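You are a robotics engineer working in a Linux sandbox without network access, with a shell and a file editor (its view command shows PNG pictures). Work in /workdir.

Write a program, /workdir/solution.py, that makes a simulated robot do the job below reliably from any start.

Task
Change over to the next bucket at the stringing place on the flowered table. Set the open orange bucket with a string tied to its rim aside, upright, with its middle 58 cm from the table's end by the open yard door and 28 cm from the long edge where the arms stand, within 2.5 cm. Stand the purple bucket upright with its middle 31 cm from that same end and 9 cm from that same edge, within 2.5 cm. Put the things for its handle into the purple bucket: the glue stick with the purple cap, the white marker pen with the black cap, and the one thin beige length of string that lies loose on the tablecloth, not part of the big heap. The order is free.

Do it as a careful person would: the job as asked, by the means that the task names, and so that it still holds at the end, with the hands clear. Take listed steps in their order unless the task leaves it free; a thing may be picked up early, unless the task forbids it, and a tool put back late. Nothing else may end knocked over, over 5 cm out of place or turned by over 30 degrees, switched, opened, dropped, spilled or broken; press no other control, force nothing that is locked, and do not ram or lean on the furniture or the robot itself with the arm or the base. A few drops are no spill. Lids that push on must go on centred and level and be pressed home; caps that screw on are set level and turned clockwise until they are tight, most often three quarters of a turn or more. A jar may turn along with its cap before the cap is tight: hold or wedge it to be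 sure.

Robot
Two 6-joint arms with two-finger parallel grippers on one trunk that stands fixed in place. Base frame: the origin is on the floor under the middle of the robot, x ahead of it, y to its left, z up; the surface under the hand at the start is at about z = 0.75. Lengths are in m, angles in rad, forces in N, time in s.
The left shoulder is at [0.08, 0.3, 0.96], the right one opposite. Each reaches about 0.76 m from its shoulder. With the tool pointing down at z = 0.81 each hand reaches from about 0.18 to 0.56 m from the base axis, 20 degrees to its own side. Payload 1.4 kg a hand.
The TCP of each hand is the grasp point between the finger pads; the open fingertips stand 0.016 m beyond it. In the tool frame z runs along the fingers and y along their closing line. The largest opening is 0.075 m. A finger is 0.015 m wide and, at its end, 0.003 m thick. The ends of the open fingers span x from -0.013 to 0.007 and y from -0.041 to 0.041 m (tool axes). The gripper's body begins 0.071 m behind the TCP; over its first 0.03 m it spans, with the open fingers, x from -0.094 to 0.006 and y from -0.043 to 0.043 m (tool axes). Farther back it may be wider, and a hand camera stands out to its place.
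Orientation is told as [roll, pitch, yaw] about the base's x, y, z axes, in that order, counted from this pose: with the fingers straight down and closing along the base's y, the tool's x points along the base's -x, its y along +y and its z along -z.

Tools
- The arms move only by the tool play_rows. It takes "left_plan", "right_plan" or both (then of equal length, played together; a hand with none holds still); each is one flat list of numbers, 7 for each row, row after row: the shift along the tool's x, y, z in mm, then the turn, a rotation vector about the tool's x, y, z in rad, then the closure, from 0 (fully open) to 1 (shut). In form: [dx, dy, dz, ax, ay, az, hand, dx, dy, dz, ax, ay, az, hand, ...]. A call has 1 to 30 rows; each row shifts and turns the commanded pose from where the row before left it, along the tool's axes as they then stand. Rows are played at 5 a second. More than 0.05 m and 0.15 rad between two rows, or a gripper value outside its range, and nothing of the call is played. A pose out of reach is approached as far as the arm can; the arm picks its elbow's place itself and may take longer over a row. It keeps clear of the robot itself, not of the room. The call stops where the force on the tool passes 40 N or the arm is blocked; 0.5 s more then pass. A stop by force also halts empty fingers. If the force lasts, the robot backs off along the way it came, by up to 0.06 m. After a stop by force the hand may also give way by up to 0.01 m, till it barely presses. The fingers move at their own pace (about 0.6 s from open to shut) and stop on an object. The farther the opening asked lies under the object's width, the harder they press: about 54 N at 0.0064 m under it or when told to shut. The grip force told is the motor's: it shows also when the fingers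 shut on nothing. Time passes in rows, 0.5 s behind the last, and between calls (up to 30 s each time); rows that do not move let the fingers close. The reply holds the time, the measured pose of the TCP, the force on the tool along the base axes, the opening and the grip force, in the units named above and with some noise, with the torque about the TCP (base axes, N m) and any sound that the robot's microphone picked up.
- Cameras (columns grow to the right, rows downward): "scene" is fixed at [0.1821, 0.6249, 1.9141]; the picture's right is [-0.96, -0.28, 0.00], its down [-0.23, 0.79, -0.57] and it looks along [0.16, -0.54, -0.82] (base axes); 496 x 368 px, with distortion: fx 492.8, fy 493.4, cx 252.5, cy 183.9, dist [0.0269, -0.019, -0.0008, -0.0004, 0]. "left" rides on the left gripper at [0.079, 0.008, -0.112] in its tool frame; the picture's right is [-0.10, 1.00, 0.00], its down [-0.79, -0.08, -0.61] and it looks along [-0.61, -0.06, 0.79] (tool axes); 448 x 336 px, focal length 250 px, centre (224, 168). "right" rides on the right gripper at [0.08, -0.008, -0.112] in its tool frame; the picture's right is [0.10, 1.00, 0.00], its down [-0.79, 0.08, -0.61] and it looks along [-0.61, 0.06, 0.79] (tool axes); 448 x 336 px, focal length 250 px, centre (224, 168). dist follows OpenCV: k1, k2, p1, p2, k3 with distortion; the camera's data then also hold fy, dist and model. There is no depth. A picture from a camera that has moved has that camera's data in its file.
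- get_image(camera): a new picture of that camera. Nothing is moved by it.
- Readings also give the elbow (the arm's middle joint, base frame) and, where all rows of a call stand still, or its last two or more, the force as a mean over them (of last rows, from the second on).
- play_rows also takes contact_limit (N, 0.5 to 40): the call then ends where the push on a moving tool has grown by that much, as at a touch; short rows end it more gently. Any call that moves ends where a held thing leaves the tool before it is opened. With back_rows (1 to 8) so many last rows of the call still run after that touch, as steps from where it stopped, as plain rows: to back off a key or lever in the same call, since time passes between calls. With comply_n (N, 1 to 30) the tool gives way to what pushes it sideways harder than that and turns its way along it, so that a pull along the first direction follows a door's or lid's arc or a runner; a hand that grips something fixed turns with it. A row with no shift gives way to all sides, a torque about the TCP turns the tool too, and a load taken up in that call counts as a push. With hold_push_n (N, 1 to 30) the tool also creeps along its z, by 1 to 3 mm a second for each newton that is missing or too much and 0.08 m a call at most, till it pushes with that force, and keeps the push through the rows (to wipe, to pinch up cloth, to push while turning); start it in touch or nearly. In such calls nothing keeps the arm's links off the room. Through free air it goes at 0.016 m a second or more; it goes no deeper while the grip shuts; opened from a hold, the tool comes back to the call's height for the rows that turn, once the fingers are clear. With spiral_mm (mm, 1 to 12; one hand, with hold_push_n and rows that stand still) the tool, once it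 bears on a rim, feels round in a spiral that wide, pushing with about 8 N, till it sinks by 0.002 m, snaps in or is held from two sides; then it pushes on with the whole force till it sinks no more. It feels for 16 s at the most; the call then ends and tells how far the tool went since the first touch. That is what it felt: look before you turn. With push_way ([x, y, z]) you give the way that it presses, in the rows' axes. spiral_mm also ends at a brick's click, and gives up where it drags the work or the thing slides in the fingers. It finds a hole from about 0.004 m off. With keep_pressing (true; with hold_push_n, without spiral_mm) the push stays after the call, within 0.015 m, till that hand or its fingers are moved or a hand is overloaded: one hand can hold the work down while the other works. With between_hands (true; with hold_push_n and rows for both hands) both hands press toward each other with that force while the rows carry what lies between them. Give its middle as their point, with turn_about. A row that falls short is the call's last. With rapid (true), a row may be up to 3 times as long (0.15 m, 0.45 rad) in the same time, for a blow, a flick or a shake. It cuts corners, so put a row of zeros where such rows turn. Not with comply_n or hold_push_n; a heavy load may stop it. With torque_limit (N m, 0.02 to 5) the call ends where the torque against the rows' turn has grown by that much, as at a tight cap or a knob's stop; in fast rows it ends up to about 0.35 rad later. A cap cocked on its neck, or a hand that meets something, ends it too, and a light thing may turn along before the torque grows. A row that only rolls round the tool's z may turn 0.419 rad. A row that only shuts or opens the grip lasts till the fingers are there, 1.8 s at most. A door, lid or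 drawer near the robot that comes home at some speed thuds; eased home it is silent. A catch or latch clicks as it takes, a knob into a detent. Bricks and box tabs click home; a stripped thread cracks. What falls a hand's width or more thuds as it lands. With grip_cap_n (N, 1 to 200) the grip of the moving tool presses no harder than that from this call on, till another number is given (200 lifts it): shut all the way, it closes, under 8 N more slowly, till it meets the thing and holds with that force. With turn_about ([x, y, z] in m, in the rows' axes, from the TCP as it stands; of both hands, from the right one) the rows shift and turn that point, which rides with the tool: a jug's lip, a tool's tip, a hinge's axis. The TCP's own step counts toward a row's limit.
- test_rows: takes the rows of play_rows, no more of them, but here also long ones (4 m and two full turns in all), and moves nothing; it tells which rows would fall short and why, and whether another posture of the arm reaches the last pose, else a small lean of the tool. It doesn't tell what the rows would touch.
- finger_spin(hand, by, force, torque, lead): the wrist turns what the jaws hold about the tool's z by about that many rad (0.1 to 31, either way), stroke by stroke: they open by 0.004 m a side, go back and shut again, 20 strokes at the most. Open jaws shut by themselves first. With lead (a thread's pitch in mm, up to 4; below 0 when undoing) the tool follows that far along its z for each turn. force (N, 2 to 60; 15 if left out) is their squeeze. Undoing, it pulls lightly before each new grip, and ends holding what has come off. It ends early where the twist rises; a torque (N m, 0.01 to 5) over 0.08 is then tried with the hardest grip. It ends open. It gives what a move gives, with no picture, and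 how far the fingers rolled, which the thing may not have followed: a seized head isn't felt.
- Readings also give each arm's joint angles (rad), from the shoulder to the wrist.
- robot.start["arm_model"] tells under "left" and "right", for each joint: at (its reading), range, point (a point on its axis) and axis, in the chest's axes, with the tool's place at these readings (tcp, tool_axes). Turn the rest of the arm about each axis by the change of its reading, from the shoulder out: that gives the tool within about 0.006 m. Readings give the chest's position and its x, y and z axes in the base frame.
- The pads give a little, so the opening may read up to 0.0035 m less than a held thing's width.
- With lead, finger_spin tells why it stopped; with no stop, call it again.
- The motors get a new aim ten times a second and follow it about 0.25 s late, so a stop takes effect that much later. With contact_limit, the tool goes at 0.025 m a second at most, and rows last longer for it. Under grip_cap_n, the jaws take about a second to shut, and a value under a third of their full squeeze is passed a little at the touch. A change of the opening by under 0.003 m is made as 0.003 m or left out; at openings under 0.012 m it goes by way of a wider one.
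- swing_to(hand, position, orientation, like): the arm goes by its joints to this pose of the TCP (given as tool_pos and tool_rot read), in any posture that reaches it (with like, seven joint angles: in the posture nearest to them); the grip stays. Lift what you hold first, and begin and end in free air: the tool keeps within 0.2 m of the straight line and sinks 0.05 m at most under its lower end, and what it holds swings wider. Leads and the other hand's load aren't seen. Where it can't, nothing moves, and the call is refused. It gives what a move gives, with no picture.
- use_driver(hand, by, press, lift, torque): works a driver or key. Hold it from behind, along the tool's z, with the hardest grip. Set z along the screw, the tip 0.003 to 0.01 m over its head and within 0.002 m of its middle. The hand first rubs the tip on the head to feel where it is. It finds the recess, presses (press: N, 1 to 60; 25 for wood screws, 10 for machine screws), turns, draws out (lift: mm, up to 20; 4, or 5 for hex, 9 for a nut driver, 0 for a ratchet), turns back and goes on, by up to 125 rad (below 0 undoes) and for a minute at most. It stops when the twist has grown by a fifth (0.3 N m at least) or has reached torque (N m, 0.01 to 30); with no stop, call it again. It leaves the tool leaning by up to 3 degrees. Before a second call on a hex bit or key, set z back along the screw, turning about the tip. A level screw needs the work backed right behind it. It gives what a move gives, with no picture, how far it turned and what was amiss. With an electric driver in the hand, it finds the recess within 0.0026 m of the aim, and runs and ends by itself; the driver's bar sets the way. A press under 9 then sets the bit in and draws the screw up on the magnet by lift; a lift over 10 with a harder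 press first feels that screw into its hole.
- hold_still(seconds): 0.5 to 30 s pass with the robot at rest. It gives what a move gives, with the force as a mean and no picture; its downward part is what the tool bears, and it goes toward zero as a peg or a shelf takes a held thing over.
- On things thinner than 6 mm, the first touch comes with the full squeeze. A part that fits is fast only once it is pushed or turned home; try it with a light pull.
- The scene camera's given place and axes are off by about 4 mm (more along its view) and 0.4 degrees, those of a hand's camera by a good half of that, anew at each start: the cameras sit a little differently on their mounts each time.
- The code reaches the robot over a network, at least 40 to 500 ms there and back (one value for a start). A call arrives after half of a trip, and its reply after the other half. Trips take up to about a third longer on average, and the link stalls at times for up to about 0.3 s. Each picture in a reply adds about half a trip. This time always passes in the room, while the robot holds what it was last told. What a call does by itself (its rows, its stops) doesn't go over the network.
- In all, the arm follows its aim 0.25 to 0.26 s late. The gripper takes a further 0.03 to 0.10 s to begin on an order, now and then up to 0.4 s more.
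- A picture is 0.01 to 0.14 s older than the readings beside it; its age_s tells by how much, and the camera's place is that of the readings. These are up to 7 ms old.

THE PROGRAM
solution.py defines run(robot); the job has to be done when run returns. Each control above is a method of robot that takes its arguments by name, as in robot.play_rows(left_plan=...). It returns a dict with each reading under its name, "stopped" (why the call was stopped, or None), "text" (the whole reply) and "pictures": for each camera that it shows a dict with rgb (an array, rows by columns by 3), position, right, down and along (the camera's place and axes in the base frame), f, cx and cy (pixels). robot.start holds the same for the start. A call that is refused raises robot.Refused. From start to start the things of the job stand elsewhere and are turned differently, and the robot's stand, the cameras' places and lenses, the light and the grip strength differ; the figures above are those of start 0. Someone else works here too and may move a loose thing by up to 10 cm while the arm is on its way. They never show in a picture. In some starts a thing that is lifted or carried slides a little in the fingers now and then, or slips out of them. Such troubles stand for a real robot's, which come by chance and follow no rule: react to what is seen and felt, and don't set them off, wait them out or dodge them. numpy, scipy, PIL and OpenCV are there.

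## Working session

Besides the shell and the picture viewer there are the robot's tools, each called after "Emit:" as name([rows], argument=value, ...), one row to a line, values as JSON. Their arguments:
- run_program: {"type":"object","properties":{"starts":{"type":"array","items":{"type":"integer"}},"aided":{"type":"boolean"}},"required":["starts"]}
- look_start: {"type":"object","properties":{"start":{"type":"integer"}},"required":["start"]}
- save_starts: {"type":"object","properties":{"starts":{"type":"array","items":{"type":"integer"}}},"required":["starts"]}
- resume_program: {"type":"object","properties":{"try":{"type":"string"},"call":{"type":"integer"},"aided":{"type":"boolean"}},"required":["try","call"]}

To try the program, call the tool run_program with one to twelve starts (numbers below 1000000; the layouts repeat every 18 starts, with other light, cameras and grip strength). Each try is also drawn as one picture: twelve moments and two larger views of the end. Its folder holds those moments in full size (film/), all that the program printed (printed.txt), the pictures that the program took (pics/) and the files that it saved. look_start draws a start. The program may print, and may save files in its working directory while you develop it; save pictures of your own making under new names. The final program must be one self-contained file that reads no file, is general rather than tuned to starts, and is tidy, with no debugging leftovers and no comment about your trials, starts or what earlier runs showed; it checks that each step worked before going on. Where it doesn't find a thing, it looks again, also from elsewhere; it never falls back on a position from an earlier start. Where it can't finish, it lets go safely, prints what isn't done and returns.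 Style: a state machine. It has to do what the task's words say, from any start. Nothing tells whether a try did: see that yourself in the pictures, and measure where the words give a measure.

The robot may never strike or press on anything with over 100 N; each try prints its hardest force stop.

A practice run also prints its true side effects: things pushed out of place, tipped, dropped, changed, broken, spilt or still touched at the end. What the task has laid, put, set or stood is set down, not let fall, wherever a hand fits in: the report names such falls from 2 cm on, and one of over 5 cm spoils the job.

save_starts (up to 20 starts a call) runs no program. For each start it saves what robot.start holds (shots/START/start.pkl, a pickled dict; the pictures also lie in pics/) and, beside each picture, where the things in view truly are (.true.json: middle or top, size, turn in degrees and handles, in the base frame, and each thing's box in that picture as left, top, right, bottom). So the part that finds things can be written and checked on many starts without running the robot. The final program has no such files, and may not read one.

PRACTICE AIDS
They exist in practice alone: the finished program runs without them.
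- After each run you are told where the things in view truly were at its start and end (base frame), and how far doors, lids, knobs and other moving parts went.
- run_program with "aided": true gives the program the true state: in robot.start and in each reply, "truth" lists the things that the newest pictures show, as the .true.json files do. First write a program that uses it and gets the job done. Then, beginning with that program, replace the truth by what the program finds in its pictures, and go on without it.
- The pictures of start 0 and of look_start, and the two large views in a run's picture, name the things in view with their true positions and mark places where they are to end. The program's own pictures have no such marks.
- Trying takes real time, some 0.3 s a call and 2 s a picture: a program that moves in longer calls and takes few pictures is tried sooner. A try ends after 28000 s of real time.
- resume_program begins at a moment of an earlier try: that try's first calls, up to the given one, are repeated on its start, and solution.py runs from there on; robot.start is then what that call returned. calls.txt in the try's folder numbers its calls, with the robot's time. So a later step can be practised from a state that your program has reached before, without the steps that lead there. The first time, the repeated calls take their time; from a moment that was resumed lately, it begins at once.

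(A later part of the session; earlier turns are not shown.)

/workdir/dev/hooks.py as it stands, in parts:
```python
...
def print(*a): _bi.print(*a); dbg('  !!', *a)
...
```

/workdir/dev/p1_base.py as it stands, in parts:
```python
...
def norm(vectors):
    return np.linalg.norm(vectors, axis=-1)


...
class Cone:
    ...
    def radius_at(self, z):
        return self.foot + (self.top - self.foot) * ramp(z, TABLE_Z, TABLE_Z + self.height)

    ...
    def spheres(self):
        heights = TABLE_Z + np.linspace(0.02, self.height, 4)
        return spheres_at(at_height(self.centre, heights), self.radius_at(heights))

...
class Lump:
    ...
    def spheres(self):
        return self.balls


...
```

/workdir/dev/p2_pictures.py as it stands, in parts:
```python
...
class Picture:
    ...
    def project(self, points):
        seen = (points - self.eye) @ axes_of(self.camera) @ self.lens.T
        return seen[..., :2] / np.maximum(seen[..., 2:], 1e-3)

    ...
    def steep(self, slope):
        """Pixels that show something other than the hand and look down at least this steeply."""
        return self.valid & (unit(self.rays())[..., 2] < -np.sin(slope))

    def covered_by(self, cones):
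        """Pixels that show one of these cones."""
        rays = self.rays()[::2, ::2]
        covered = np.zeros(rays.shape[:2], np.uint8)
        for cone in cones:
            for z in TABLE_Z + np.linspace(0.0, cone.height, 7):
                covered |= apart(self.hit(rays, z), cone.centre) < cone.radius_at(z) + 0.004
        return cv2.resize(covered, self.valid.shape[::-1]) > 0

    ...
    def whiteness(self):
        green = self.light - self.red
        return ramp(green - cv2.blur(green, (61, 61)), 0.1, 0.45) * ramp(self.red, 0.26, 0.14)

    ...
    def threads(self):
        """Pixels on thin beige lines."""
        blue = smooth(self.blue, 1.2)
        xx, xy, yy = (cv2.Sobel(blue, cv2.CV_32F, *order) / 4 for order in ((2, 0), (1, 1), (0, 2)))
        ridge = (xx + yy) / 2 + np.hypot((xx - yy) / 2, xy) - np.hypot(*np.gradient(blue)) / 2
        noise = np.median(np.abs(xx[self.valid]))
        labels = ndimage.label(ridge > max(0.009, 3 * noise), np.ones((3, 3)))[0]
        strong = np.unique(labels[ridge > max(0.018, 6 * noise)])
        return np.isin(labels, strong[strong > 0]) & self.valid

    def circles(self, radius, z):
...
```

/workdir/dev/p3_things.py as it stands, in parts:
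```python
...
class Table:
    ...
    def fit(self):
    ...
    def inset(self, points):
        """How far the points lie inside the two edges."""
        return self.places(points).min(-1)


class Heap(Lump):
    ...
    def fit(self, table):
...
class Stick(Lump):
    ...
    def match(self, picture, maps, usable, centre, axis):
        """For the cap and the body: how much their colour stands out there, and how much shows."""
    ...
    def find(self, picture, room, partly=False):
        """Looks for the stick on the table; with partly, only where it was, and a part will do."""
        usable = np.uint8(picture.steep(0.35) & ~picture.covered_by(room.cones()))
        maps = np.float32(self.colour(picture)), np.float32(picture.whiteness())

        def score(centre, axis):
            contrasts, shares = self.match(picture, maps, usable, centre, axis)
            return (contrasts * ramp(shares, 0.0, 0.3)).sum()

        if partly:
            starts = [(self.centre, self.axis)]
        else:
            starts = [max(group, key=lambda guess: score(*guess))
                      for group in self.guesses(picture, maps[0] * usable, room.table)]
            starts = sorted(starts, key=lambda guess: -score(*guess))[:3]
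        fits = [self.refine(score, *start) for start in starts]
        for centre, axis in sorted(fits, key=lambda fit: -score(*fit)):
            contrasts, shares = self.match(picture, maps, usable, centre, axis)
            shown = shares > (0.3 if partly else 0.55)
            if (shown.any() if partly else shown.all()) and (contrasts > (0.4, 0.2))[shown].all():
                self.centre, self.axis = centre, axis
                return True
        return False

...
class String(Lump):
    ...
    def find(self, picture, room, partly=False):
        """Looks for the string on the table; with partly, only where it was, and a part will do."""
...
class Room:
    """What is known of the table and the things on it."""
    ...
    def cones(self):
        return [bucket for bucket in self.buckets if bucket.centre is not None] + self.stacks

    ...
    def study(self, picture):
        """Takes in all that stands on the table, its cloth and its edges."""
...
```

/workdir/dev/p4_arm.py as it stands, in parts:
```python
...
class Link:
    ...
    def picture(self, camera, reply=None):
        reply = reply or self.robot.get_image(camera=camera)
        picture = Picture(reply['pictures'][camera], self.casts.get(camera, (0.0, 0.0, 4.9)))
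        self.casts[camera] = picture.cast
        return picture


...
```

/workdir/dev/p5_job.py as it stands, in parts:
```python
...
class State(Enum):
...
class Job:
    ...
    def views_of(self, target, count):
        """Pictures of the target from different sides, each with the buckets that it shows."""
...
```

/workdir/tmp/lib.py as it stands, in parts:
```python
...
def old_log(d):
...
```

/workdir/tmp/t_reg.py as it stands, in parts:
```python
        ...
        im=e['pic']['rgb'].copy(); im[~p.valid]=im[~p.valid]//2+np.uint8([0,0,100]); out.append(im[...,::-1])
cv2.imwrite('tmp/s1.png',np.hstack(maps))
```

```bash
            self.holding = False
            raise Setback(f'the {thing.name} is not between the fingers')

    def carry_bucket(self):
        arm, bucket = self.arm, self.thing
        poses = shifted(self.plan.poses, bucket.LIFT * UP)
        grip_to_centre = carried(np.linalg.inv(arm.pose), bucket.centre[None])
        try:
            arm.follow(poses[:1], 0.012)
            arm.settle(poses[0], 0.008)
            self.check_hold()
            arm.follow(poses[1:], 0.02)
            self.check_hold()
        finally:
            bucket.centre = at_height(carried(arm.pose, grip_to_centre)[0], TABLE_Z)
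        return State.SET_BUCKET_DOWN

    def set_bucket_down(self):
        arm, bucket, end = self.arm, self.thing, self.plan.poses[-1]
        arm.follow([shifted(end, 0.018 * UP)], 0.01)
        arm.settle(shifted(end, 0.018 * UP), 0.003)
        arm.feel_down(place_of(end)[2], 0.008)
        self.let_go(bucket.GAP)
        arm.follow([shifted(end, self.HOVER * UP)], 0.015)
        self.set_down.add(bucket)
        if bucket not in self.look()[1]:
            self.find_bucket(bucket)
        return State.CHOOSE

    def let_go(self, gap):
        self.arm.set_gap(gap)
        self.holding, self.arm.load = False, NO_SPHERES

    # Fetching an item.

    def find_item(self):
        room, item = self.room, self.thing
        near, item.centre = item.centre, None
        for picture, buckets in self.search(near):
            if item.find(picture, room):
                return State.REACH_ITEM
            if picture.eye[2] < TABLE_Z + 0.6 and room.purple in buckets and (
                    item in room.items_in_bucket(picture)):
                room.stowed.append(item)
                return State.CHOOSE
        self.attempts[item] += self.MAX_ATTEMPTS // 2
        raise Setback(f'the {item.name} is not seen on the table')

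    def reach_item(self):
        room, item = self.room, self.thing
        for looks in range(4):
            self.plan = plan_grip(self.arms, item, room.obstacles(item), self.release_costs)
            hover = self.plan.arm and shifted(self.plan.poses, self.HOVER * UP)
            if looks and self.plan.arm and self.is_at(hover):
                return State.GRIP_ITEM
            free = self.grip_without_buckets(item)
            for bucket in filter(self.may_try, room.buckets):
                if (self.attempts[item, bucket] < 2
                        and self.grip_without_buckets(item, bucket).cost > free.cost + 2.5):
                    self.attempts[item, bucket] += 1
                    return self.begin(bucket, State.REACH_BUCKET)
            if not self.plan.arm:
                raise Setback(f'there is no room to grip the {item.name}')
            self.use(self.plan.arm)
            self.arm.travel(shifted(hover, 0.04 * UP) if not item.upright else hover, room.obstacles())
            self.arm.set_gap(item.GAP)
            picture, _ = self.look()
            if not (item.find(picture, room, partly=True) or item.find(picture, room)):
                raise Setback(f'the {item.name} is not where it was seen')
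            if not item.upright:
                self.arm.follow([hover])
        raise Setback(f'the {item.name} does not stay in its place')

    def grip_item(self):
        arm, item, grip = self.arm, self.thing, self.plan.poses
        near = shifted(grip, (0.04 if item.upright else 0.025) * UP)
        arm.follow([near], 0.015)
        arm.settle(near)
        if arm.feel_down(place_of(grip)[2], 0.002 if item.upright else 0.018) > 0.012:
            raise Setback(f'the fingers met something above the {item.name}')
        if item.upright:
            arm.settle(grip)
        self.close_on_thing()
        arm.load = item.load(make_pose(at_height(place_of(arm.pose), place_of(grip)[2]),
                                       axes_of(arm.pose)))
        arm.follow([shifted(grip, (0.11 if item is self.room.string else 0.045) * UP)], 0.012)
        self.check_hold()
        if item is self.room.string and item.find(self.look()[0], self.room, partly=True):
            self.holding = False
            raise Setback(f'the {item.name} still lies on the table')
        return State.CARRY_ITEM

    def carry_item(self):
        arm, item, room = self.arm, self.thing, self.room
        for looks in range(3):
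            self.plan = plan_release(arm, item, room)
            if not np.isfinite(self.plan.cost):
                raise Setback(f'the {item.name} does not fit into the bucket as it is held')
            if looks and self.is_at(self.plan.poses[0]):
                return State.STOW_ITEM
            try:
                arm.travel(self.plan.poses[0], room.obstacles(item), 0.025)
                self.check_hold()
            except Setback:
                item.centre = at_height(place_of(arm.pose), TABLE_Z)
                raise
            if room.purple not in self.look()[1]:
                room.find_buckets(self.link.picture('scene'))
        raise Setback('the purple bucket does not stay in its place')

    def stow_item(self):
        arm, item = self.arm, self.thing
        above, inside, release = self.plan.poses
        arm.follow([above])
        arm.settle(above, 0.005)
        arm.follow([inside], 0.012)
        arm.settle(inside, 0.003)
        arm.follow([shifted(release, 0.025 * UP)], 0.01)
        arm.settle(shifted(release, 0.025 * UP), 0.003)
        if arm.feel_down(place_of(release)[2], 0.004) > 0.022:
            raise Setback(f'the {item.name} met something above the floor of the bucket')
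        self.check_hold()
        if isinstance(item, Stick):
            ends = carried(arm.pose, arm.load)[(0, -1), :3]
            item.centre, item.axis = ends.mean(0), unit(ends[1] - ends[0])
        self.let_go(arm.gap + 0.014)
        arm.follow([inside, shifted(inside, 0.05 * UP)], 0.012)
        return State.CHECK_ITEM

    def check_item(self):
        room, item = self.room, self.thing
        for picture, _ in self.views_of(at_height(room.purple.centre, FLOOR_Z), 3):
            if item in room.items_in_bucket(picture):
                room.stowed.append(item)
                return State.CHOOSE
        item.centre = room.purple.centre
        raise Setback(f'the {item.name} is not seen in the bucket')

    # After a setback, and at the end.

    def put_down(self):
        """Lowers what the hand still holds till it stands on something, and lets it go."""
        arm = self.arm
        if self.holding and (arm.gap > 0.0008 or self.thing is self.room.string):
            held = carried(arm.pose, np.r_[arm.load, hand_spheres(0.0)])
            height = (held[:, 2] - held[:, 3]).min() - TABLE_Z
            if isinstance(self.thing, Bucket):
                height = place_of(arm.pose)[2] - place_of(self.plan.poses[0])[2]
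            arm.feel_down(place_of(arm.pose)[2] - height, 0.008)
        self.let_go(max(arm.gap, 0.03) if arm.gap < 0.01 else arm.gap + 0.014)

    def recover(self):
        arm, thing = self.arm, self.thing
        if arm is None:
            return State.CHOOSE
        carrying = self.holding and isinstance(thing, Stick) and arm.gap > 1.2 * thing.radius
        if carrying and self.may_try(thing):
            arm.shift(0.05 * UP)
            return self.begin(thing, State.CARRY_ITEM)
        self.put_down()
        arm.follow([arm.raised(arm.pose, min(place_of(arm.pose)[2] + 0.08, RIM_Z + 0.06))], 0.015)
        if isinstance(thing, Bucket) and self.may_try(thing):
            self.find_bucket(thing)
        return State.CHOOSE

    def inspect(self):
        """A last look at both buckets, with the hands clear."""
        room = self.room
        _, seen = self.overview()
        for bucket in room.buckets:
            if bucket not in seen and self.may_try(bucket):
                self.find_bucket(bucket)
        if any(room.miss(bucket) > 1.5 * self.WELL_PLACED and self.may_try(bucket)
               for bucket in room.buckets):
            return State.CHOOSE
        return State.FINISH

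    def finish(self):
        room = self.room
        try:
            if self.holding:
                self.put_down()
            self.use(None)
        except Setback as setback:
            print(f'The arm stays where it is: {setback}')
        undone = [f'the {item.name} is not in the purple bucket'
                  for item in room.items if item not in room.stowed]
        undone += [f'the {bucket.name} is not at its place' for bucket in room.buckets
                   if room.table.corner is None or bucket.centre is None
                   or room.miss(bucket) > PLACE_TOLERANCE]
        print('Not done: ' + '; '.join(undone) + '.' if undone else 'The job is done.')
        return State.DONE


def run(robot):
    Job(robot).run()
E
cat > dev/hooks.py <<'E'


# ---- development hooks
import pickle as _pk, time as _tm, builtins as _bi, traceback as _tb
_dbg = open('dbg.txt', 'w'); _log = []; _J = {}
def dbg(*a): _bi.print(*a, file=_dbg, flush=True)
def print(*a): _bi.print(*a); dbg('  !!', *a)
def mm(v): return '-' if v is None else np.round(np.asarray(v) * 1000).astype(int).tolist()
def dg(v): return np.round(np.degrees(v), 1).tolist()
def att_of(P):
    R = axes_of(P); return dg(Rotation.from_matrix(R @ FINGERS_DOWN).as_euler('xyz')[::-1] * (1, -1, 1))
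_NAMES = {'paper bucket with a string': 'O', 'paper bucket': 'P', 'glue stick': 'G', 'marker pen': 'M', 'stray string': 'S'}
def _picture(self, camera, reply=None, _f=Link.picture):
    fresh = reply is None
    reply = reply or self.robot.get_image(camera=camera)
    p = _f(self, camera, reply)
    if fresh:
        _log.append(dict(cam=camera, pic=reply['pictures'][camera], state={k: v for k, v in self.readings.items() if k not in ('pictures', 'text', 'truth')}, truth=reply.get('truth'), tag=_J.get('state'), obj=p))
        dbg('  pic', len(_log) - 1, camera, ' '.join(f"{_NAMES[t['name']]}{mm(t['centre'])}t{t.get('tilt')}" for t in reply.get('truth') or [] if t['name'] in _NAMES).replace(', ', ','))
    return p
Link.picture = _picture
def _play(self, _f=Link.play, **a):
    r = _f(self, **a)
    if r: dbg('  stop:', r, a.get('contact_limit'))
    return r
Link.play = _play
def _look(self, cloth, _f=Arm.look):
    e = self.error.copy(); p = _f(self, cloth)
    dbg('   at', mm(place_of(self.pose)), att_of(self.pose), 'err', mm(self.error[:3]), dg(self.error[3:]), 'NOREG' if (e == self.error).all() else '', 'mount', mm(self.mount.trials[self.mount.scores.argmax()]))
    return p
Arm.look = _look
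def _feel(self, z, beyond, _f=Arm.feel_down):
    r = _f(self, z, beyond); dbg('   feel', mm(r), 'at', mm(place_of(self.pose)), 'F', self.link.readings[self.side + '_force']); return r
Arm.feel_down = _feel
def _summary(j):
    r = j.room
    return ' '.join(f'{n}{mm(t.centre)}' for n, t in zip('OPSGM', r.buckets + r.items)).replace(', ', ',')
for _s in State:
    if _s is State.DONE: continue
    def _wrap(self, _f=getattr(Job, _s.name.lower()), _n=_s.name):
        _J['state'] = _n; t = _tm.process_time()
        dbg(_n, getattr(self.thing, 'name', ''), 't', self.link.readings['clock'])
        try: return _f(self)
        finally:
            if _n == 'SURVEY': dbg('   corner', mm(self.room.table.corner), dg(self.room.table.yaw), 'stacks', [mm(s.centre) for s in self.room.stacks], 'heap', len(self.room.heap.balls))
            if _n in ('SURVEY', 'SET_BUCKET_DOWN', 'FIND_ITEM', 'REACH_ITEM', 'INSPECT', 'RECOVER', 'REACH_BUCKET'): dbg('   ', _summary(self), 'cpu', round(_tm.process_time() - t, 1))
            if _n in ('REACH_BUCKET', 'REACH_ITEM', 'CARRY_ITEM') and self.plan.arm:
                P = self.plan.poses.reshape(-1, 4, 4)
                dbg('   plan', round(self.plan.cost, 2), self.plan.arm.side, *[(mm(place_of(p)), att_of(p)) for p in (P[(0, -1), :] if len(P) > 1 else P)])
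            if _n.startswith(('GRIP', 'CARRY')): dbg('   gap', self.arm.gap)
    setattr(Job, _s.name.lower(), _wrap)
def run(robot):
    job = Job(robot)
    try: job.run()
    except Exception: dbg(_tb.format_exc()); _bi.print(_tb.format_exc()[-600:])
    for e in _log:
        p = e.pop('obj'); e['camera'] = p.camera; e['valid'] = np.packbits(p.valid); e['cast'] = p.cast
    r = job.room
    _pk.dump(dict(start=robot.start, log=_log, corner=r.table.corner, yaw=r.table.yaw, stacks=[s.centre for s in r.stacks], heap=r.heap.balls), open('log.pkl', 'wb'))
E
cat > dev/build.sh <<'E'
#!/bin/sh
cd /workdir/dev; cat p1_base.py p2_pictures.py p3_things.py p4_arm.py p5_job.py > /workdir/solution.py
[ "$1" = final ] || cat hooks.py $2 >> /workdir/solution.py
python -c "compile(open('/workdir/solution.py').read(),'s','exec')"
E
chmod +x dev/build.sh; dev/build.sh; sed -i "s/('p1_base','p2_pictures','p3_things')/('p1_base','p2_pictures','p3_things','p4_arm','p5_job')/; s/cm.add(Picture(e\['pic'\],C0),\[\])/cm.add(Picture(e['pic'],C0),np.zeros(e['pic']['rgb'].shape[:2],bool))/" tmp/lib.py
cat > tmp/t_items.py <<'E'
exec(open('tmp/lib.py').read())
mm=lambda v:'-' if v is None else ','.join(str(int(round(x*1000))) for x in v)
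for d in ('004_start4','004_start10','004_start17','004_start7'):
    pics=list(old_log(d)); r=Room(); r.study(pics[-1][1])
    for k in (0,2,3,9,13): r.study(pics[k][1])
    T={t['name']:np.array(t.get('centre',[0,0,0])) for e,p in pics[::-1] for t in e['truth'][::-1]}
    pb=[np.array(t['centre']) for t in pics[-1][0]['truth'] if t['name']=='paper bucket'][0]; cor=pb+(-.29,.39,-.075)
    print(d,'corner',mm(r.table.corner-cor) if r.table.corner is not None else None,np.degrees(r.table.yaw).round(1),'P',mm(r.purple.centre-pb),'stacks',[mm(s.centre-cor) for s in r.stacks])
    if r.table.corner is None: r.table.corner=cor
    r.heap.fit(r.table); out=[]
    for k,(e,p) in enumerate(pics):
        t=time.time(); s=f'{k}:'
        if k<9 or e['cam']=='scene':
            for it,n in((r.glue,'glue stick'),(r.marker,'marker pen')):
                if it.find(p,r): s+=f' {n[0]}{mm(it.centre-T[n])}/{np.degrees(bearing(it.axis)):.0f}'
        if r.string.find(p,r): s+=f' s{len(r.string.points)}@{mm(r.table.places(r.string.centre))}'
        out.append(s+f' ({time.time()-t:.1f})')
    print(' '.join(out))
E
python tmp/t_items.py
```

```text
004_start4 corner -2,-2,0 -0.2 P -4,-1,-75 stacks ['260,-203,0']
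0: g0,-4,0/0 m-1,-3,0/-1 (0.8) 1: g1,-4,0/0 (0.8) 2: g-3,-3,0/0 m-2,-3,0/-2 (0.9) 3: g0,-4,0/0 (0.7) 4: (0.4) 5: (0.5) 6: g562,460,-36/-171 s13@434,343 (0.7) 7: (0.4) 8: (0.6) 9: s23@83,138 (0.1) 10: s17@114,143 (0.1) 11: s22@87,140 (0.1) 12: s15@49,117 (0.1) 13: s24@78,136 (0.1) 14: s24@78,136 (0.1) 15: s12@256,312 (0.1) 16: s9@154,135 (0.1) 17: s12@262,311 (0.1) 18: m0,-2,0/-4 s9@59,123 (1.0)
004_start10 corner -4,-6,0 -0.6 P -12,-7,-75 stacks ['244,-213,0']
0: m-8,-7,0/179 s14@307,852 (1.2) 1: s13@168,791 (1.0) 2: g-8,-6,0/0 m-8,-7,0/178 s10@275,733 (1.0) 3: s12@286,776 (1.0) 4: s8@304,807 (0.3) 5: (0.3) 6: (0.3) 7: m-7,-8,0/179 (0.7) 8: (0.7) 9: s21@89,140 (0.1) 10: s17@111,141 (0.1) 11: s22@85,139 (0.1) 12: s15@46,114 (0.1) 13: s23@79,137 (0.1) 14: s23@78,136 (0.1) 15: s8@151,134 (0.1) 16: s9@382,89 (0.1) 17: s9@382,89 (0.1) 18: m54,-153,0/-179 s12@511,69 (0.8)
004_start17 corner 8,-6,0 -0.4 P 4,-8,-75 stacks ['269,-207,0']
0: g8,-7,0/0 m6,-5,0/-1 (0.8) 1: g10,-7,0/0 (0.7) 2: m7,-5,0/-2 (0.8) 3: g7,-8,0/0 (0.7) 4: (0.3) 5: (0.3) 6: (0.3) 7: (0.3) 8: (0.5) 9: s21@92,140 (0.1) 10: s17@115,141 (0.1) 11: s21@92,140 (0.1) 12: s16@50,115 (0.1) 13: s24@78,136 (0.1) 14: s24@78,135 (0.1) 15: s7@160,131 (0.1) 16: s7@160,131 (0.1) 17: s7@160,131 (0.1) 18: g-94,-42,-36/16 s7@266,315 (0.9)
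004_start7 corner -5,4,0 0.0 P -4,3,-75 stacks ['257,-204,0']
0: g-2,1,0/0 m-3,2,0/-2 (0.6) 1: g-1,0,0/0 m-3,1,0/-1 (0.7) 2: g-4,1,0/0 m-3,2,0/-1 (0.8) 3: g-3,1,0/0 (0.6) 4: (0.3) 5: (0.3) 6: (0.6) 7: m86,5,0/-166 (0.4) 8: (0.6) 9: s22@88,139 (0.1) 10: s17@114,142 (0.1) 11: s23@90,140 (0.1) 12: s15@50,115 (0.1) 13: s24@78,135 (0.1) 14: s24@81,136 (0.1) 15: s13@279,322 (0.1) 16: s10@381,96 (0.1) 17: s11@276,320 (0.1) 18: g-8,-2,0/0 m-105,203,0/64 s14@45,108 (1.1)
```

```bash
cd /workdir; cat > tmp/t_fp.py <<'E'
exec(open('tmp/lib.py').read())
crops=[]
for d,ks in (('004_start4',(6,15)),('004_start10',(0,2,16,18)),('004_start17',(18,)),('004_start7',(7,15,18))):
    pics=list(old_log(d)); r=Room(); r.study(pics[-1][1])
    for k in (0,2,3,9,13): r.study(pics[k][1])
    r.heap.fit(r.table)
    for k,(e,p) in enumerate(pics):
        im=e['pic']['rgb'][...,::-1].copy()
        if k not in ks and k not in (0,1,2,3): continue
        for it in (r.glue,r.marker):
            if it.find(p,r):
                usable=np.uint8(p.steep(0.35)&~p.covered_by(r.cones())); maps=np.float32(it.colour(p)),np.float32(p.whiteness())
                c,s=it.match(p,maps,usable,it.centre,it.axis); print(d[4:],k,it.name[0],np.round(c,2),np.round(s,2),round(norm(it.centre-p.eye),2),end=' | ')
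                for q in p.project(it.spheres()[:,:3]): cv2.circle(im,tuple(np.int32(q).tolist()),2,(0,255,0),-1)
        if k in ks:
            if r.string.find(p,r):
                for q in p.project(r.string.points): cv2.circle(im,tuple(np.int32(q).tolist()),2,(255,255,0),-1)
            crops.append(cv2.resize(im,(320,240)))
    print()
cv2.imwrite('tmp/s1.png',np.vstack([np.hstack(crops[:5]),np.hstack(crops[5:])]))
E
python tmp/t_fp.py
```

```text
start4 0 g [0.84 0.85] [1. 1.] 0.32 | start4 0 m [0.66 0.85] [1.   0.91] 0.36 | start4 1 g [0.87 0.81] [1. 1.] 0.24 | start4 2 g [0.84 0.85] [1. 1.] 0.25 | start4 2 m [0.46 0.53] [1. 1.] 0.3 | start4 3 g [0.89 0.62] [1. 1.] 0.23 | start4 6 g [0.6  0.63] [0.94 0.9 ] 0.72 | 
start10 0 m [0.62 0.83] [0.63 1.  ] 0.35 | start10 2 g [0.85 0.39] [0.84 0.66] 0.23 | start10 2 m [0.57 0.86] [1. 1.] 0.29 | start10 16 g [0.8  0.85] [1.   0.88] 0.55 | start10 18 m [0.57 0.31] [1. 1.] 0.97 | 
start17 0 g [0.84 0.61] [1. 1.] 0.33 | start17 0 m [0.84 0.86] [1.   0.94] 0.36 | start17 1 g [0.86 0.68] [1. 1.] 0.24 | start17 2 m [0.82 0.82] [1. 1.] 0.3 | start17 3 g [0.85 0.4 ] [1. 1.] 0.25 | start17 18 g [0.69 0.36] [1. 1.] 1.88 | 
start7 0 g [0.83 0.73] [1. 1.] 0.31 | start7 0 m [0.75 0.89] [1. 1.] 0.36 | start7 1 g [0.86 0.82] [1.   0.97] 0.23 | start7 1 m [0.69 0.84] [1.   0.59] 0.28 | start7 2 g [0.8  0.85] [1. 1.] 0.24 | start7 2 m [0.68 0.81] [1. 1.] 0.3 | start7 3 g [0.88 0.89] [1. 1.] 0.24 | start7 7 m [0.55 0.26] [0.7 1. ] 0.34 | start7 18 g [0.74 0.65] [1. 1.] 1.08 | start7 18 m [0.4  0.47] [1.   0.74] 1.06 | 
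```

View /workdir/tmp/s1.png

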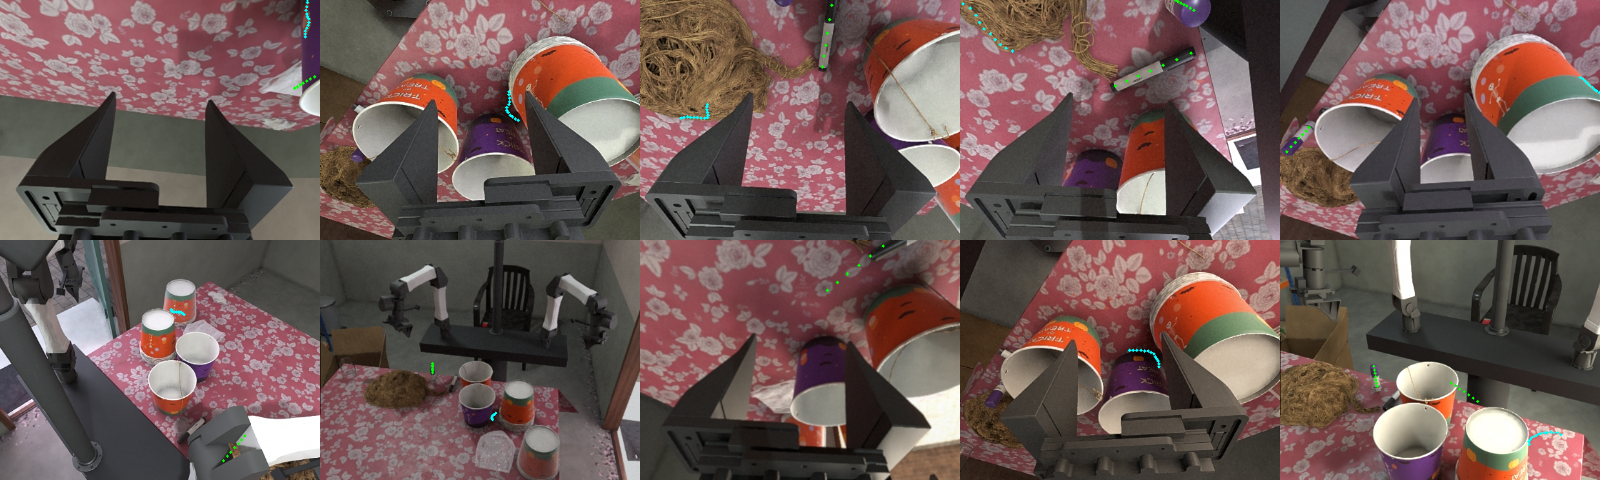

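```bash
cd /workdir; python - <<'E'
s=open('dev/p2_pictures.py').read()
s=s.replace("np.linspace(0.0, cone.height, 7):","np.linspace(0.0, cone.height + 0.004, 16):").replace("cone.radius_at(z) + 0.004","cone.radius_at(z) + 0.006")
s=s.replace('''        return np.isin(labels, strong[strong > 0]) & self.valid
''','''        coloured = np.abs(cv2.medianBlur(np.uint8(np.clip(128 + 200 * self.blue, 0, 255)), 13) - 128.0)
        plain = cv2.erode(np.uint8((coloured < 34) & self.valid), np.ones((9, 9))) > 0
        return np.isin(labels, strong[strong > 0]) & plain
''').replace('"""Pixels on thin beige lines."""','"""Pixels on thin beige lines over the cloth or over white."""')
open('dev/p2_pictures.py','w').write(s)
s=open('dev/p3_things.py').read()
s=s.replace('''            if (shown.any() if partly else shown.all()) and (contrasts > (0.4, 0.2))[shown].all():
''','''            if ((shown.any() if partly else shown.all()) and (contrasts > (0.42, 0.33))[shown].all()
                    and room.table.inset(centre) > 0.0):
''')
open('dev/p3_things.py','w').write(s)
s=open('dev/p5_job.py').read()
s=s.replace('''            if item.find(picture, room):
                return State.REACH_ITEM
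''','''            if item.find(picture, room):
                if norm(item.centre - picture.eye) < 0.42 or any(
                        item.find(closer, room) for closer, _ in self.views_of(item.centre, 1)):
                    return State.REACH_ITEM
                item.centre = None
''')
open('dev/p5_job.py','w').write(s)
E
dev/build.sh; python tmp/t_items.py | sed 's/ ([0-9.]*)//g'
```

```text
004_start4 corner -2,-2,0 -0.2 P -4,-1,-75 stacks ['260,-203,0']
0: g0,-4,0/0 m-1,-3,0/-1 1: g1,-4,0/0 2: g-3,-3,0/0 m-2,-3,0/-2 3: g0,-4,0/0 4: 5: 6: g570,467,-36/-160 7: 8: 9: s23@83,138 10: s17@114,143 11: s21@95,143 12: s15@48,115 13: s24@78,136 14: s24@78,136 15: s9@154,134 16: s9@154,135 17: s9@157,134 18: m-1,-1,0/-4 s9@59,123
004_start10 corner -4,-7,0 -0.6 P -12,-7,-75 stacks ['244,-213,0']
0: m-8,-7,0/179 1: 2: g-8,-6,0/0 m-8,-7,0/178 3: 4: 5: 6: 7: m-7,-8,0/179 8: 9: s21@89,139 10: s17@111,140 11: s21@94,139 12: s15@44,112 13: s23@79,136 14: s23@78,135 15: s8@151,133 16: s8@151,133 17: s8@151,132 18:
004_start17 corner 8,-6,0 -0.4 P 4,-8,-75 stacks ['269,-207,0']
0: g8,-7,0/0 m6,-5,0/-1 1: g10,-7,0/0 2: m7,-5,0/-2 3: g7,-8,0/0 4: 5: 6: 7: 8: 9: s21@92,140 10: s17@115,141 11: s21@96,141 12: s15@50,115 13: s24@78,136 14: s24@78,135 15: s7@160,131 16: s7@160,131 17: s7@160,131 18:
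004_start7 corner -5,4,0 0.0 P -4,3,-75 stacks ['257,-204,0']
0: g-2,1,0/0 m-3,2,0/-2 1: g-1,0,0/0 m-3,1,0/-1 2: g-4,1,0/0 m-3,2,0/-1 3: g-3,1,0/0 4: 5: 6: 7: 8: 9: s22@88,139 10: s17@114,142 11: s22@89,140 12: s15@48,113 13: s24@78,135 14: s24@81,136 15: s8@155,134 16: s8@155,133 17: s8@156,133 18: g-8,-2,0/0 s14@45,108
```

Emit:
run_program(starts=[7], aided=true)

```text
start 7: the program ran to its end; ended at 563 s after 313 calls; force stops 0; side effects: marker pen was let fall 4 cm into its place; picture: runs/008_start7/film.png
truly, at the start (base frame, m): paper bucket with a string middle [0.365, -0.09, 0.826], turned -66.0 degrees; work table top [0.55, -0.29, 0.75], turned -90.0 degrees; paper bucket middle [0.54, -0.05, 0.825], turned -90.0 degrees; glue stick middle [0.307, -0.308, 0.798], turned -134.0 degrees; marker pen middle [0.32, -0.23, 0.759], turned 0.0 degrees; stray string middle [0.337, 0.221, 0.751]; bundle string middle [0.409, -0.366, 0.779]; bundle string middle [0.411, -0.368, 0.779]; bundle string middle [0.414, -0.366, 0.777]; bundle string middle [0.401, -0.373, 0.78]; bundle string middle [0.41, -0.367, 0.777]; bundle string middle [0.409, -0.371, 0.779]; bundle string middle [0.405, -0.374, 0.781]; bundle string middle [0.404, -0.372, 0.779]; bundle string middle [0.398, -0.376, 0.78]; bundle string middle [0.405, -0.371, 0.777]
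truly, at the end (base frame, m): paper bucket with a string middle [0.55, -0.244, 0.826], turned -99.0 degrees; paper bucket middle [0.345, 0.037, 0.825], turned -59.0 degrees; string offcut middle [0.312, -0.503, 0.782]; long loose string middle [0.402, -0.514, 0.803]; string offcut middle [0.326, -0.413, 0.766]; string heap middle [0.404, -0.512, 0.773]; bundle string middle [0.395, -0.385, 0.78]; bundle string middle [0.391, -0.382, 0.778]; bundle string middle [0.397, -0.385, 0.779]; bundle string middle [0.397, -0.383, 0.78]; bundle string middle [0.393, -0.377, 0.779]; bundle string middle [0.398, -0.376, 0.78]; bundle string middle [0.401, -0.377, 0.779]; bundle string middle [0.401, -0.373, 0.78]; bundle string middle [0.405, -0.374, 0.781]; bundle string middle [0.404, -0.372, 0.779]
GRIP_ITEM: the loose string still lies on the table
GRIP_ITEM: the loose string still lies on the table
GRIP_ITEM: the loose string still lies on the table
CARRY_ITEM: the purple bucket does not stay in its place
CARRY_ITEM: the purple bucket does not stay in its place
REACH_BUCKET: there is no clear way for the orange bucket
REACH_BUCKET: there is no clear way for the orange bucket
REACH_BUCKET: there is no clear way for the orange bucket
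REACH_BUCKET: there is no clear way for the orange bucket
REACH_BUCKET: there is no clear way for the orange bucket
REACH_BUCKET: there is no clear way for the orange bucket
REACH_BUCKET: there is no clear way for the orange bucket
The job is done.
```

```bash
cd /workdir; cut -c1-190 runs/008_start7/dbg.txt | sed 's/, /,/g' | grep -v '^  pic' | head -150 | cut -c1-150
```

```text
SURVEY  t 0.0
   at [377,-331,1000] [67.4,-0.9,-1.5] err [-1,0,5] [-1.5,-0.6,3.1]  mount [-2,-1,0]
   at [388,-131,995] [-70.0,0.2,0.2] err [-2,0,3] [-1.7,-0.6,3.1]  mount [-2,-1,0]
   at [429,220,997] [25.4,3.5,-2.8] err [0,0,0] [0.0,0.0,0.0] NOREG mount [2,2,-10]
   at [369,211,995] [84.5,-0.2,0.9] err [-1,1,2] [-0.1,0.5,-0.1]  mount [2,2,-9]
   corner [245,344,750] 0.0 stacks [[507,136,750]] heap 40
    O[365,-88,750] P[539,-48,750] S[323,209,750] G[304,-306,798] M[318,-227,759] cpu 8.1
CHOOSE  t 40.6
REACH_BUCKET orange bucket t 40.6
   at [299,-134,948] [-55.2,0.6,11.1] err [-2,0,3] [-2.0,-1.1,2.7]  mount [-2,-1,0]
    O[364,-87,750] P[538,-46,750] S[323,209,750] G[304,-306,798] M[318,-227,759] cpu 3.2
   plan 0.24 right ([297,-134,887],[-55.0,-0.0,11.0]) ([464,-246,887],[-82.4,-0.0,11.0])
GRIP_BUCKET orange bucket t 53.2
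   feel -4 at [298,-134,883] F [-0.3,-0.8,1.2]
   gap 0.0031
CARRY_BUCKET orange bucket t 62.1
   gap 0.0031
SET_BUCKET_DOWN orange bucket t 67.9
  stop: stopped in row 6 (right hand): the force on the tool changed by as much as was asked; the commanded pose now lies on the row's line,as far alo
   feel 1 at [470,-247,888] F [-0.3,-0.7,-0.4]
   at [462,-247,938] [-82.7,-0.3,10.9] err [-6,1,2] [-1.9,-0.6,2.8]  mount [-2,-1,0]
    O[548,-241,750] P[538,-46,750] S[323,209,750] G[304,-306,798] M[318,-227,759] cpu 0.7
CHOOSE orange bucket t 74.7
REACH_BUCKET purple bucket t 74.7
   at [471,-85,950] [-62.4,0.5,13.3] err [-3,2,2] [-2.1,-1.0,2.6]  mount [-2,-1,0]
    O[548,-241,750] P[539,-44,750] S[323,209,750] G[304,-306,798] M[318,-227,759] cpu 1.6
   plan 0.24 right ([467,-82,887],[-61.9,-0.0,11.0]) ([283,-28,887],[-39.4,-0.0,11.0])
GRIP_BUCKET purple bucket t 77.7
  stop: stopped in row 3 (right hand): the force on the tool changed by as much as was asked; the commanded pose now lies on the row's line,as far alo
   feel 5 at [473,-81,892] F [-1.9,-0.3,2.3]
   gap 0.0031
CARRY_BUCKET purple bucket t 88.6
   gap 0.0031
SET_BUCKET_DOWN purple bucket t 94.6
   feel -3 at [284,-26,884] F [-0.6,-1.4,2.8]
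   at [288,-29,934] [-39.5,0.9,12.9] err [-1,3,2] [-1.6,-1.5,2.6]  mount [-2,-1,0]
    O[548,-241,750] P[348,32,750] S[323,209,750] G[304,-306,798] M[318,-227,759] cpu 0.6
CHOOSE purple bucket t 101.8
FIND_ITEM loose string t 101.8
   at [349,230,911] [59.8,-14.4,-0.5] err [1,3,1] [0.1,0.1,0.1]  mount [2,2,-9]
    O[548,-241,750] P[348,32,750] S[327,208,750] G[304,-306,798] M[318,-227,759] cpu 0.9
REACH_ITEM loose string t 109.4
   at [325,209,862] [-1.5,8.6,-0.8] err [-1,3,0] [-0.3,0.3,-0.0]  mount [2,2,-9]
    O[548,-241,750] P[348,32,750] S[327,208,750] G[304,-306,798] M[318,-227,759] cpu 1.2
   plan 0.37 left ([327,208,766],[-2.0,10.0,0.0])
GRIP_ITEM loose string t 118.4
  stop: stopped in row 7 (left hand): the force on the tool changed by as much as was asked; the commanded pose now lies on the row's line,as far alon
   feel 1 at [327,209,767] F [2.4,-1.2,0.0]
   at [325,208,869] [-2.1,9.1,-0.2] err [-1,4,0] [-0.5,0.2,-0.1]  mount [2,2,-9]
   gap 0.0
  !! GRIP_ITEM: the loose string still lies on the table
RECOVER loose string t 126.5
    O[548,-241,750] P[348,32,750] S[327,208,750] G[304,-306,798] M[318,-227,759] cpu 0.0
CHOOSE loose string t 130.4
FIND_ITEM loose string t 130.4
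   at [350,227,911] [59.4,-14.6,-0.4] err [0,4,1] [-0.5,-0.1,-0.1]  mount [1,2,-9]
    O[548,-241,750] P[348,32,750] S[323,211,750] G[304,-306,798] M[318,-227,759] cpu 1.1
REACH_ITEM loose string t 136.4
   at [323,212,864] [-6.7,9.0,-0.4] err [-1,5,0] [-0.5,0.0,-0.2]  mount [1,2,-9]
    O[548,-241,750] P[348,32,750] S[323,211,750] G[304,-306,798] M[318,-227,759] cpu 1.3
   plan 0.5 left ([323,211,766],[-7.3,10.0,0.0])
GRIP_ITEM loose string t 145.9
  stop: stopped in row 7 (left hand): the force on the tool changed by as much as was asked; the commanded pose now lies on the row's line,as far alon
   feel 1 at [322,211,767] F [1.1,-0.8,-0.3]
   at [321,211,872] [-7.4,8.8,0.1] err [-2,5,0] [-0.7,-0.1,-0.3]  mount [1,2,-9]
   gap 0.0
  !! GRIP_ITEM: the loose string still lies on the table
RECOVER loose string t 154.0
    O[548,-241,750] P[348,32,750] S[323,211,750] G[304,-306,798] M[318,-227,759] cpu 0.0
CHOOSE loose string t 158.2
FIND_ITEM loose string t 158.2
   at [345,231,913] [59.6,-14.8,-0.2] err [0,5,2] [-0.6,-0.4,-0.2]  mount [1,1,-7]
    O[548,-241,750] P[348,32,750] S[314,202,750] G[304,-306,798] M[318,-227,759] cpu 0.9
REACH_ITEM loose string t 164.6
   at [314,203,867] [-54.1,29.4,-1.0] err [-1,5,3] [-0.5,-0.3,-0.3]  mount [1,1,-7]
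    O[548,-241,750] P[348,32,750] S[314,202,750] G[304,-306,798] M[318,-227,759] cpu 1.0
   plan 0.71 left ([314,202,766],[-55.2,30.0,0.0])
GRIP_ITEM loose string t 177.1
  stop: stopped in row 6 (left hand): the force on the tool changed by as much as was asked; the commanded pose now lies on the row's line,as far alon
   feel 3 at [314,201,769] F [1.4,1.1,1.0]
   at [313,202,871] [-54.8,29.3,-1.0] err [-2,5,3] [-0.4,-0.2,-0.4]  mount [1,1,-7]
   gap 0.0
  !! GRIP_ITEM: the loose string still lies on the table
RECOVER loose string t 184.9
    O[548,-241,750] P[348,32,750] S[314,202,750] G[304,-306,798] M[318,-227,759] cpu 0.0
CHOOSE loose string t 188.9
FIND_ITEM loose string t 188.9
   at [335,220,909] [60.0,-15.5,0.0] err [-1,4,3] [-0.5,-0.4,-0.2]  mount [1,1,-7]
    O[548,-241,750] P[348,32,750] S[316,203,750] G[304,-306,798] M[318,-227,759] cpu 0.9
REACH_ITEM loose string t 198.7
   at [315,203,862] [-1.2,8.6,-0.5] err [-2,5,2] [-0.6,-0.0,-0.3]  mount [1,1,-7]
    O[548,-241,750] P[348,32,750] S[316,203,750] G[304,-306,798] M[318,-227,759] cpu 1.0
   plan 0.5 left ([316,203,766],[-1.7,10.0,0.0])
GRIP_ITEM loose string t 207.4
  stop: stopped in row 7 (left hand): the force on the tool changed by as much as was asked; the commanded pose now lies on the row's line,as far alon
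   feel 3 at [314,204,769] F [-0.4,1.3,0.7]
   at [314,203,871] [-1.6,9.1,-0.1] err [-2,5,2] [-0.8,-0.2,-0.4]  mount [1,1,-7]
   gap 0.0
CARRY_ITEM loose string t 215.1
   at [351,35,1068] [-41.9,19.5,-0.1] err [-3,6,1] [-0.2,-0.0,-0.1]  mount [1,1,-7]
   at [401,-21,1069] [-43.2,31.8,-0.5] err [-3,6,2] [0.1,-0.0,-0.1]  mount [1,1,-7]
   plan 0.42 left ([397,-26,1066],[-44.1,32.0,0.0]) ([368,1,796],[-44.1,-0.0,0.0])
   gap 0.0
STOW_ITEM loose string t 223.8
  stop: stopped in row 3 (left hand): the force on the tool changed by as much as was asked; the commanded pose now lies on the row's line,as far alon
  stop: stopped in row 1 (left hand): the force on the tool changed by as much as was asked; the commanded pose now lies on the row's line,as far alon
   feel 16 at [366,3,812] F [-4.5,3.9,-0.4]
CHECK_ITEM loose string t 241.3
   at [406,-57,956] [-74.7,-15.1,2.6] err [-2,2,1] [-1.6,-1.6,2.7]  mount [-2,-1,0]
CHOOSE loose string t 252.8
FIND_ITEM glue stick t 252.8
   at [293,-332,945] [-104.7,-15.8,0.6] err [-8,1,-2] [-1.7,-0.5,3.3]  mount [-2,-1,0]
    O[546,-238,750] P[400,-27,750] S[316,203,750] G[305,-307,798] M[318,-227,759] cpu 1.2
REACH_ITEM glue stick t 256.7
   at [318,-308,889] [-91.3,13.3,2.5] err [-6,0,0] [-1.5,-0.3,3.1]  mount [-2,-1,0]
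    O[546,-238,750] P[400,-27,750] S[316,203,750] G[304,-309,798] M[318,-227,759] cpu 0.8
   plan 0.09 right ([304,-309,833],[-90.0,15.0,0.0])
GRIP_ITEM glue stick t 261.7
   feel 5 at [309,-308,838] F [-0.1,-0.8,2.4]
   gap 0.0236
CARRY_ITEM glue stick t 271.8
   at [412,-34,1021] [37.8,18.4,-1.9] err [-1,0,2] [-2.1,-2.1,2.4]  mount [-2,-1,0]
   plan 0.0 right ([396,-29,1018],[38.8,15.0,-0.0]) ([373,-48,844],[38.8,15.0,-0.0])
   gap 0.0232
STOW_ITEM glue stick t 281.1
  stop: stopped in row 6 (right hand): the force on the tool changed by as much as was asked; the commanded pose now lies on the row's line,as far alo
   feel 2 at [373,-46,846] F [-0.4,-0.4,-1.1]
CHECK_ITEM glue stick t 298.9
   at [403,-53,959] [-73.7,-16.0,2.5] err [-2,3,2] [-1.5,-1.6,3.0]  mount [-2,-1,0]
CHOOSE glue stick t 308.3
FIND_ITEM marker pen t 308.3
   at [322,-254,909] [-75.2,-15.8,0.8] err [-6,3,1] [-1.8,-0.9,3.4]  mount [-2,-1,1]
    O[546,-238,750] P[400,-27,750] S[316,203,750] G[373,-47,811] M[317,-227,759] cpu 1.4
REACH_ITEM marker pen t 311.3
   at [298,-227,863] [-1.5,-2.5,1.5] err [-3,1,2] [-2.0,-1.2,3.2]  mount [-2,-1,1]
    O[546,-238,750] P[400,-27,750] S[316,203,750] G[373,-47,811] M[318,-227,759] cpu 0.9
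   plan 2.49 right ([285,-226,766],[-1.0,-5.0,0.0])
GRIP_ITEM marker pen t 319.1
  stop: stopped in row 8 (right hand): the force on the tool changed by as much as was asked; the commanded pose now lies on the row's line,as far alo
   feel 3 at [289,-226,769] F [-0.6,0.9,-0.5]
   gap 0.0155
CARRY_ITEM marker pen t 327.8
   at [388,-40,976] [22.0,46.8,1.4] err [-3,1,2] [-2.0,-1.2,3.2] NOREG mount [-2,-1,1]
   at [385,-6,972] [-54.4,24.1,7.1] err [-4,1,3] [-2.1,-1.1,2.9]  mount [-2,-1,1]
   at [387,-47,972] [37.8,46.8,-0.1] err [-4,1,3] [-2.1,-1.1,2.9] NOREG mount [-2,-1,1]
   plan 8.62 right ([377,-45,968],[38.8,45.0,-0.0]) ([405,-22,839],[38.8,45.0,-0.0])
   gap 0.0155
  !! CARRY_ITEM: the purple bucket does not stay in its place
RECOVER marker pen t 347.0
    O[546,-238,750] P[392,-26,750] S[316,203,750] G[373,-47,811] M[318,-227,759] cpu 0.0
```

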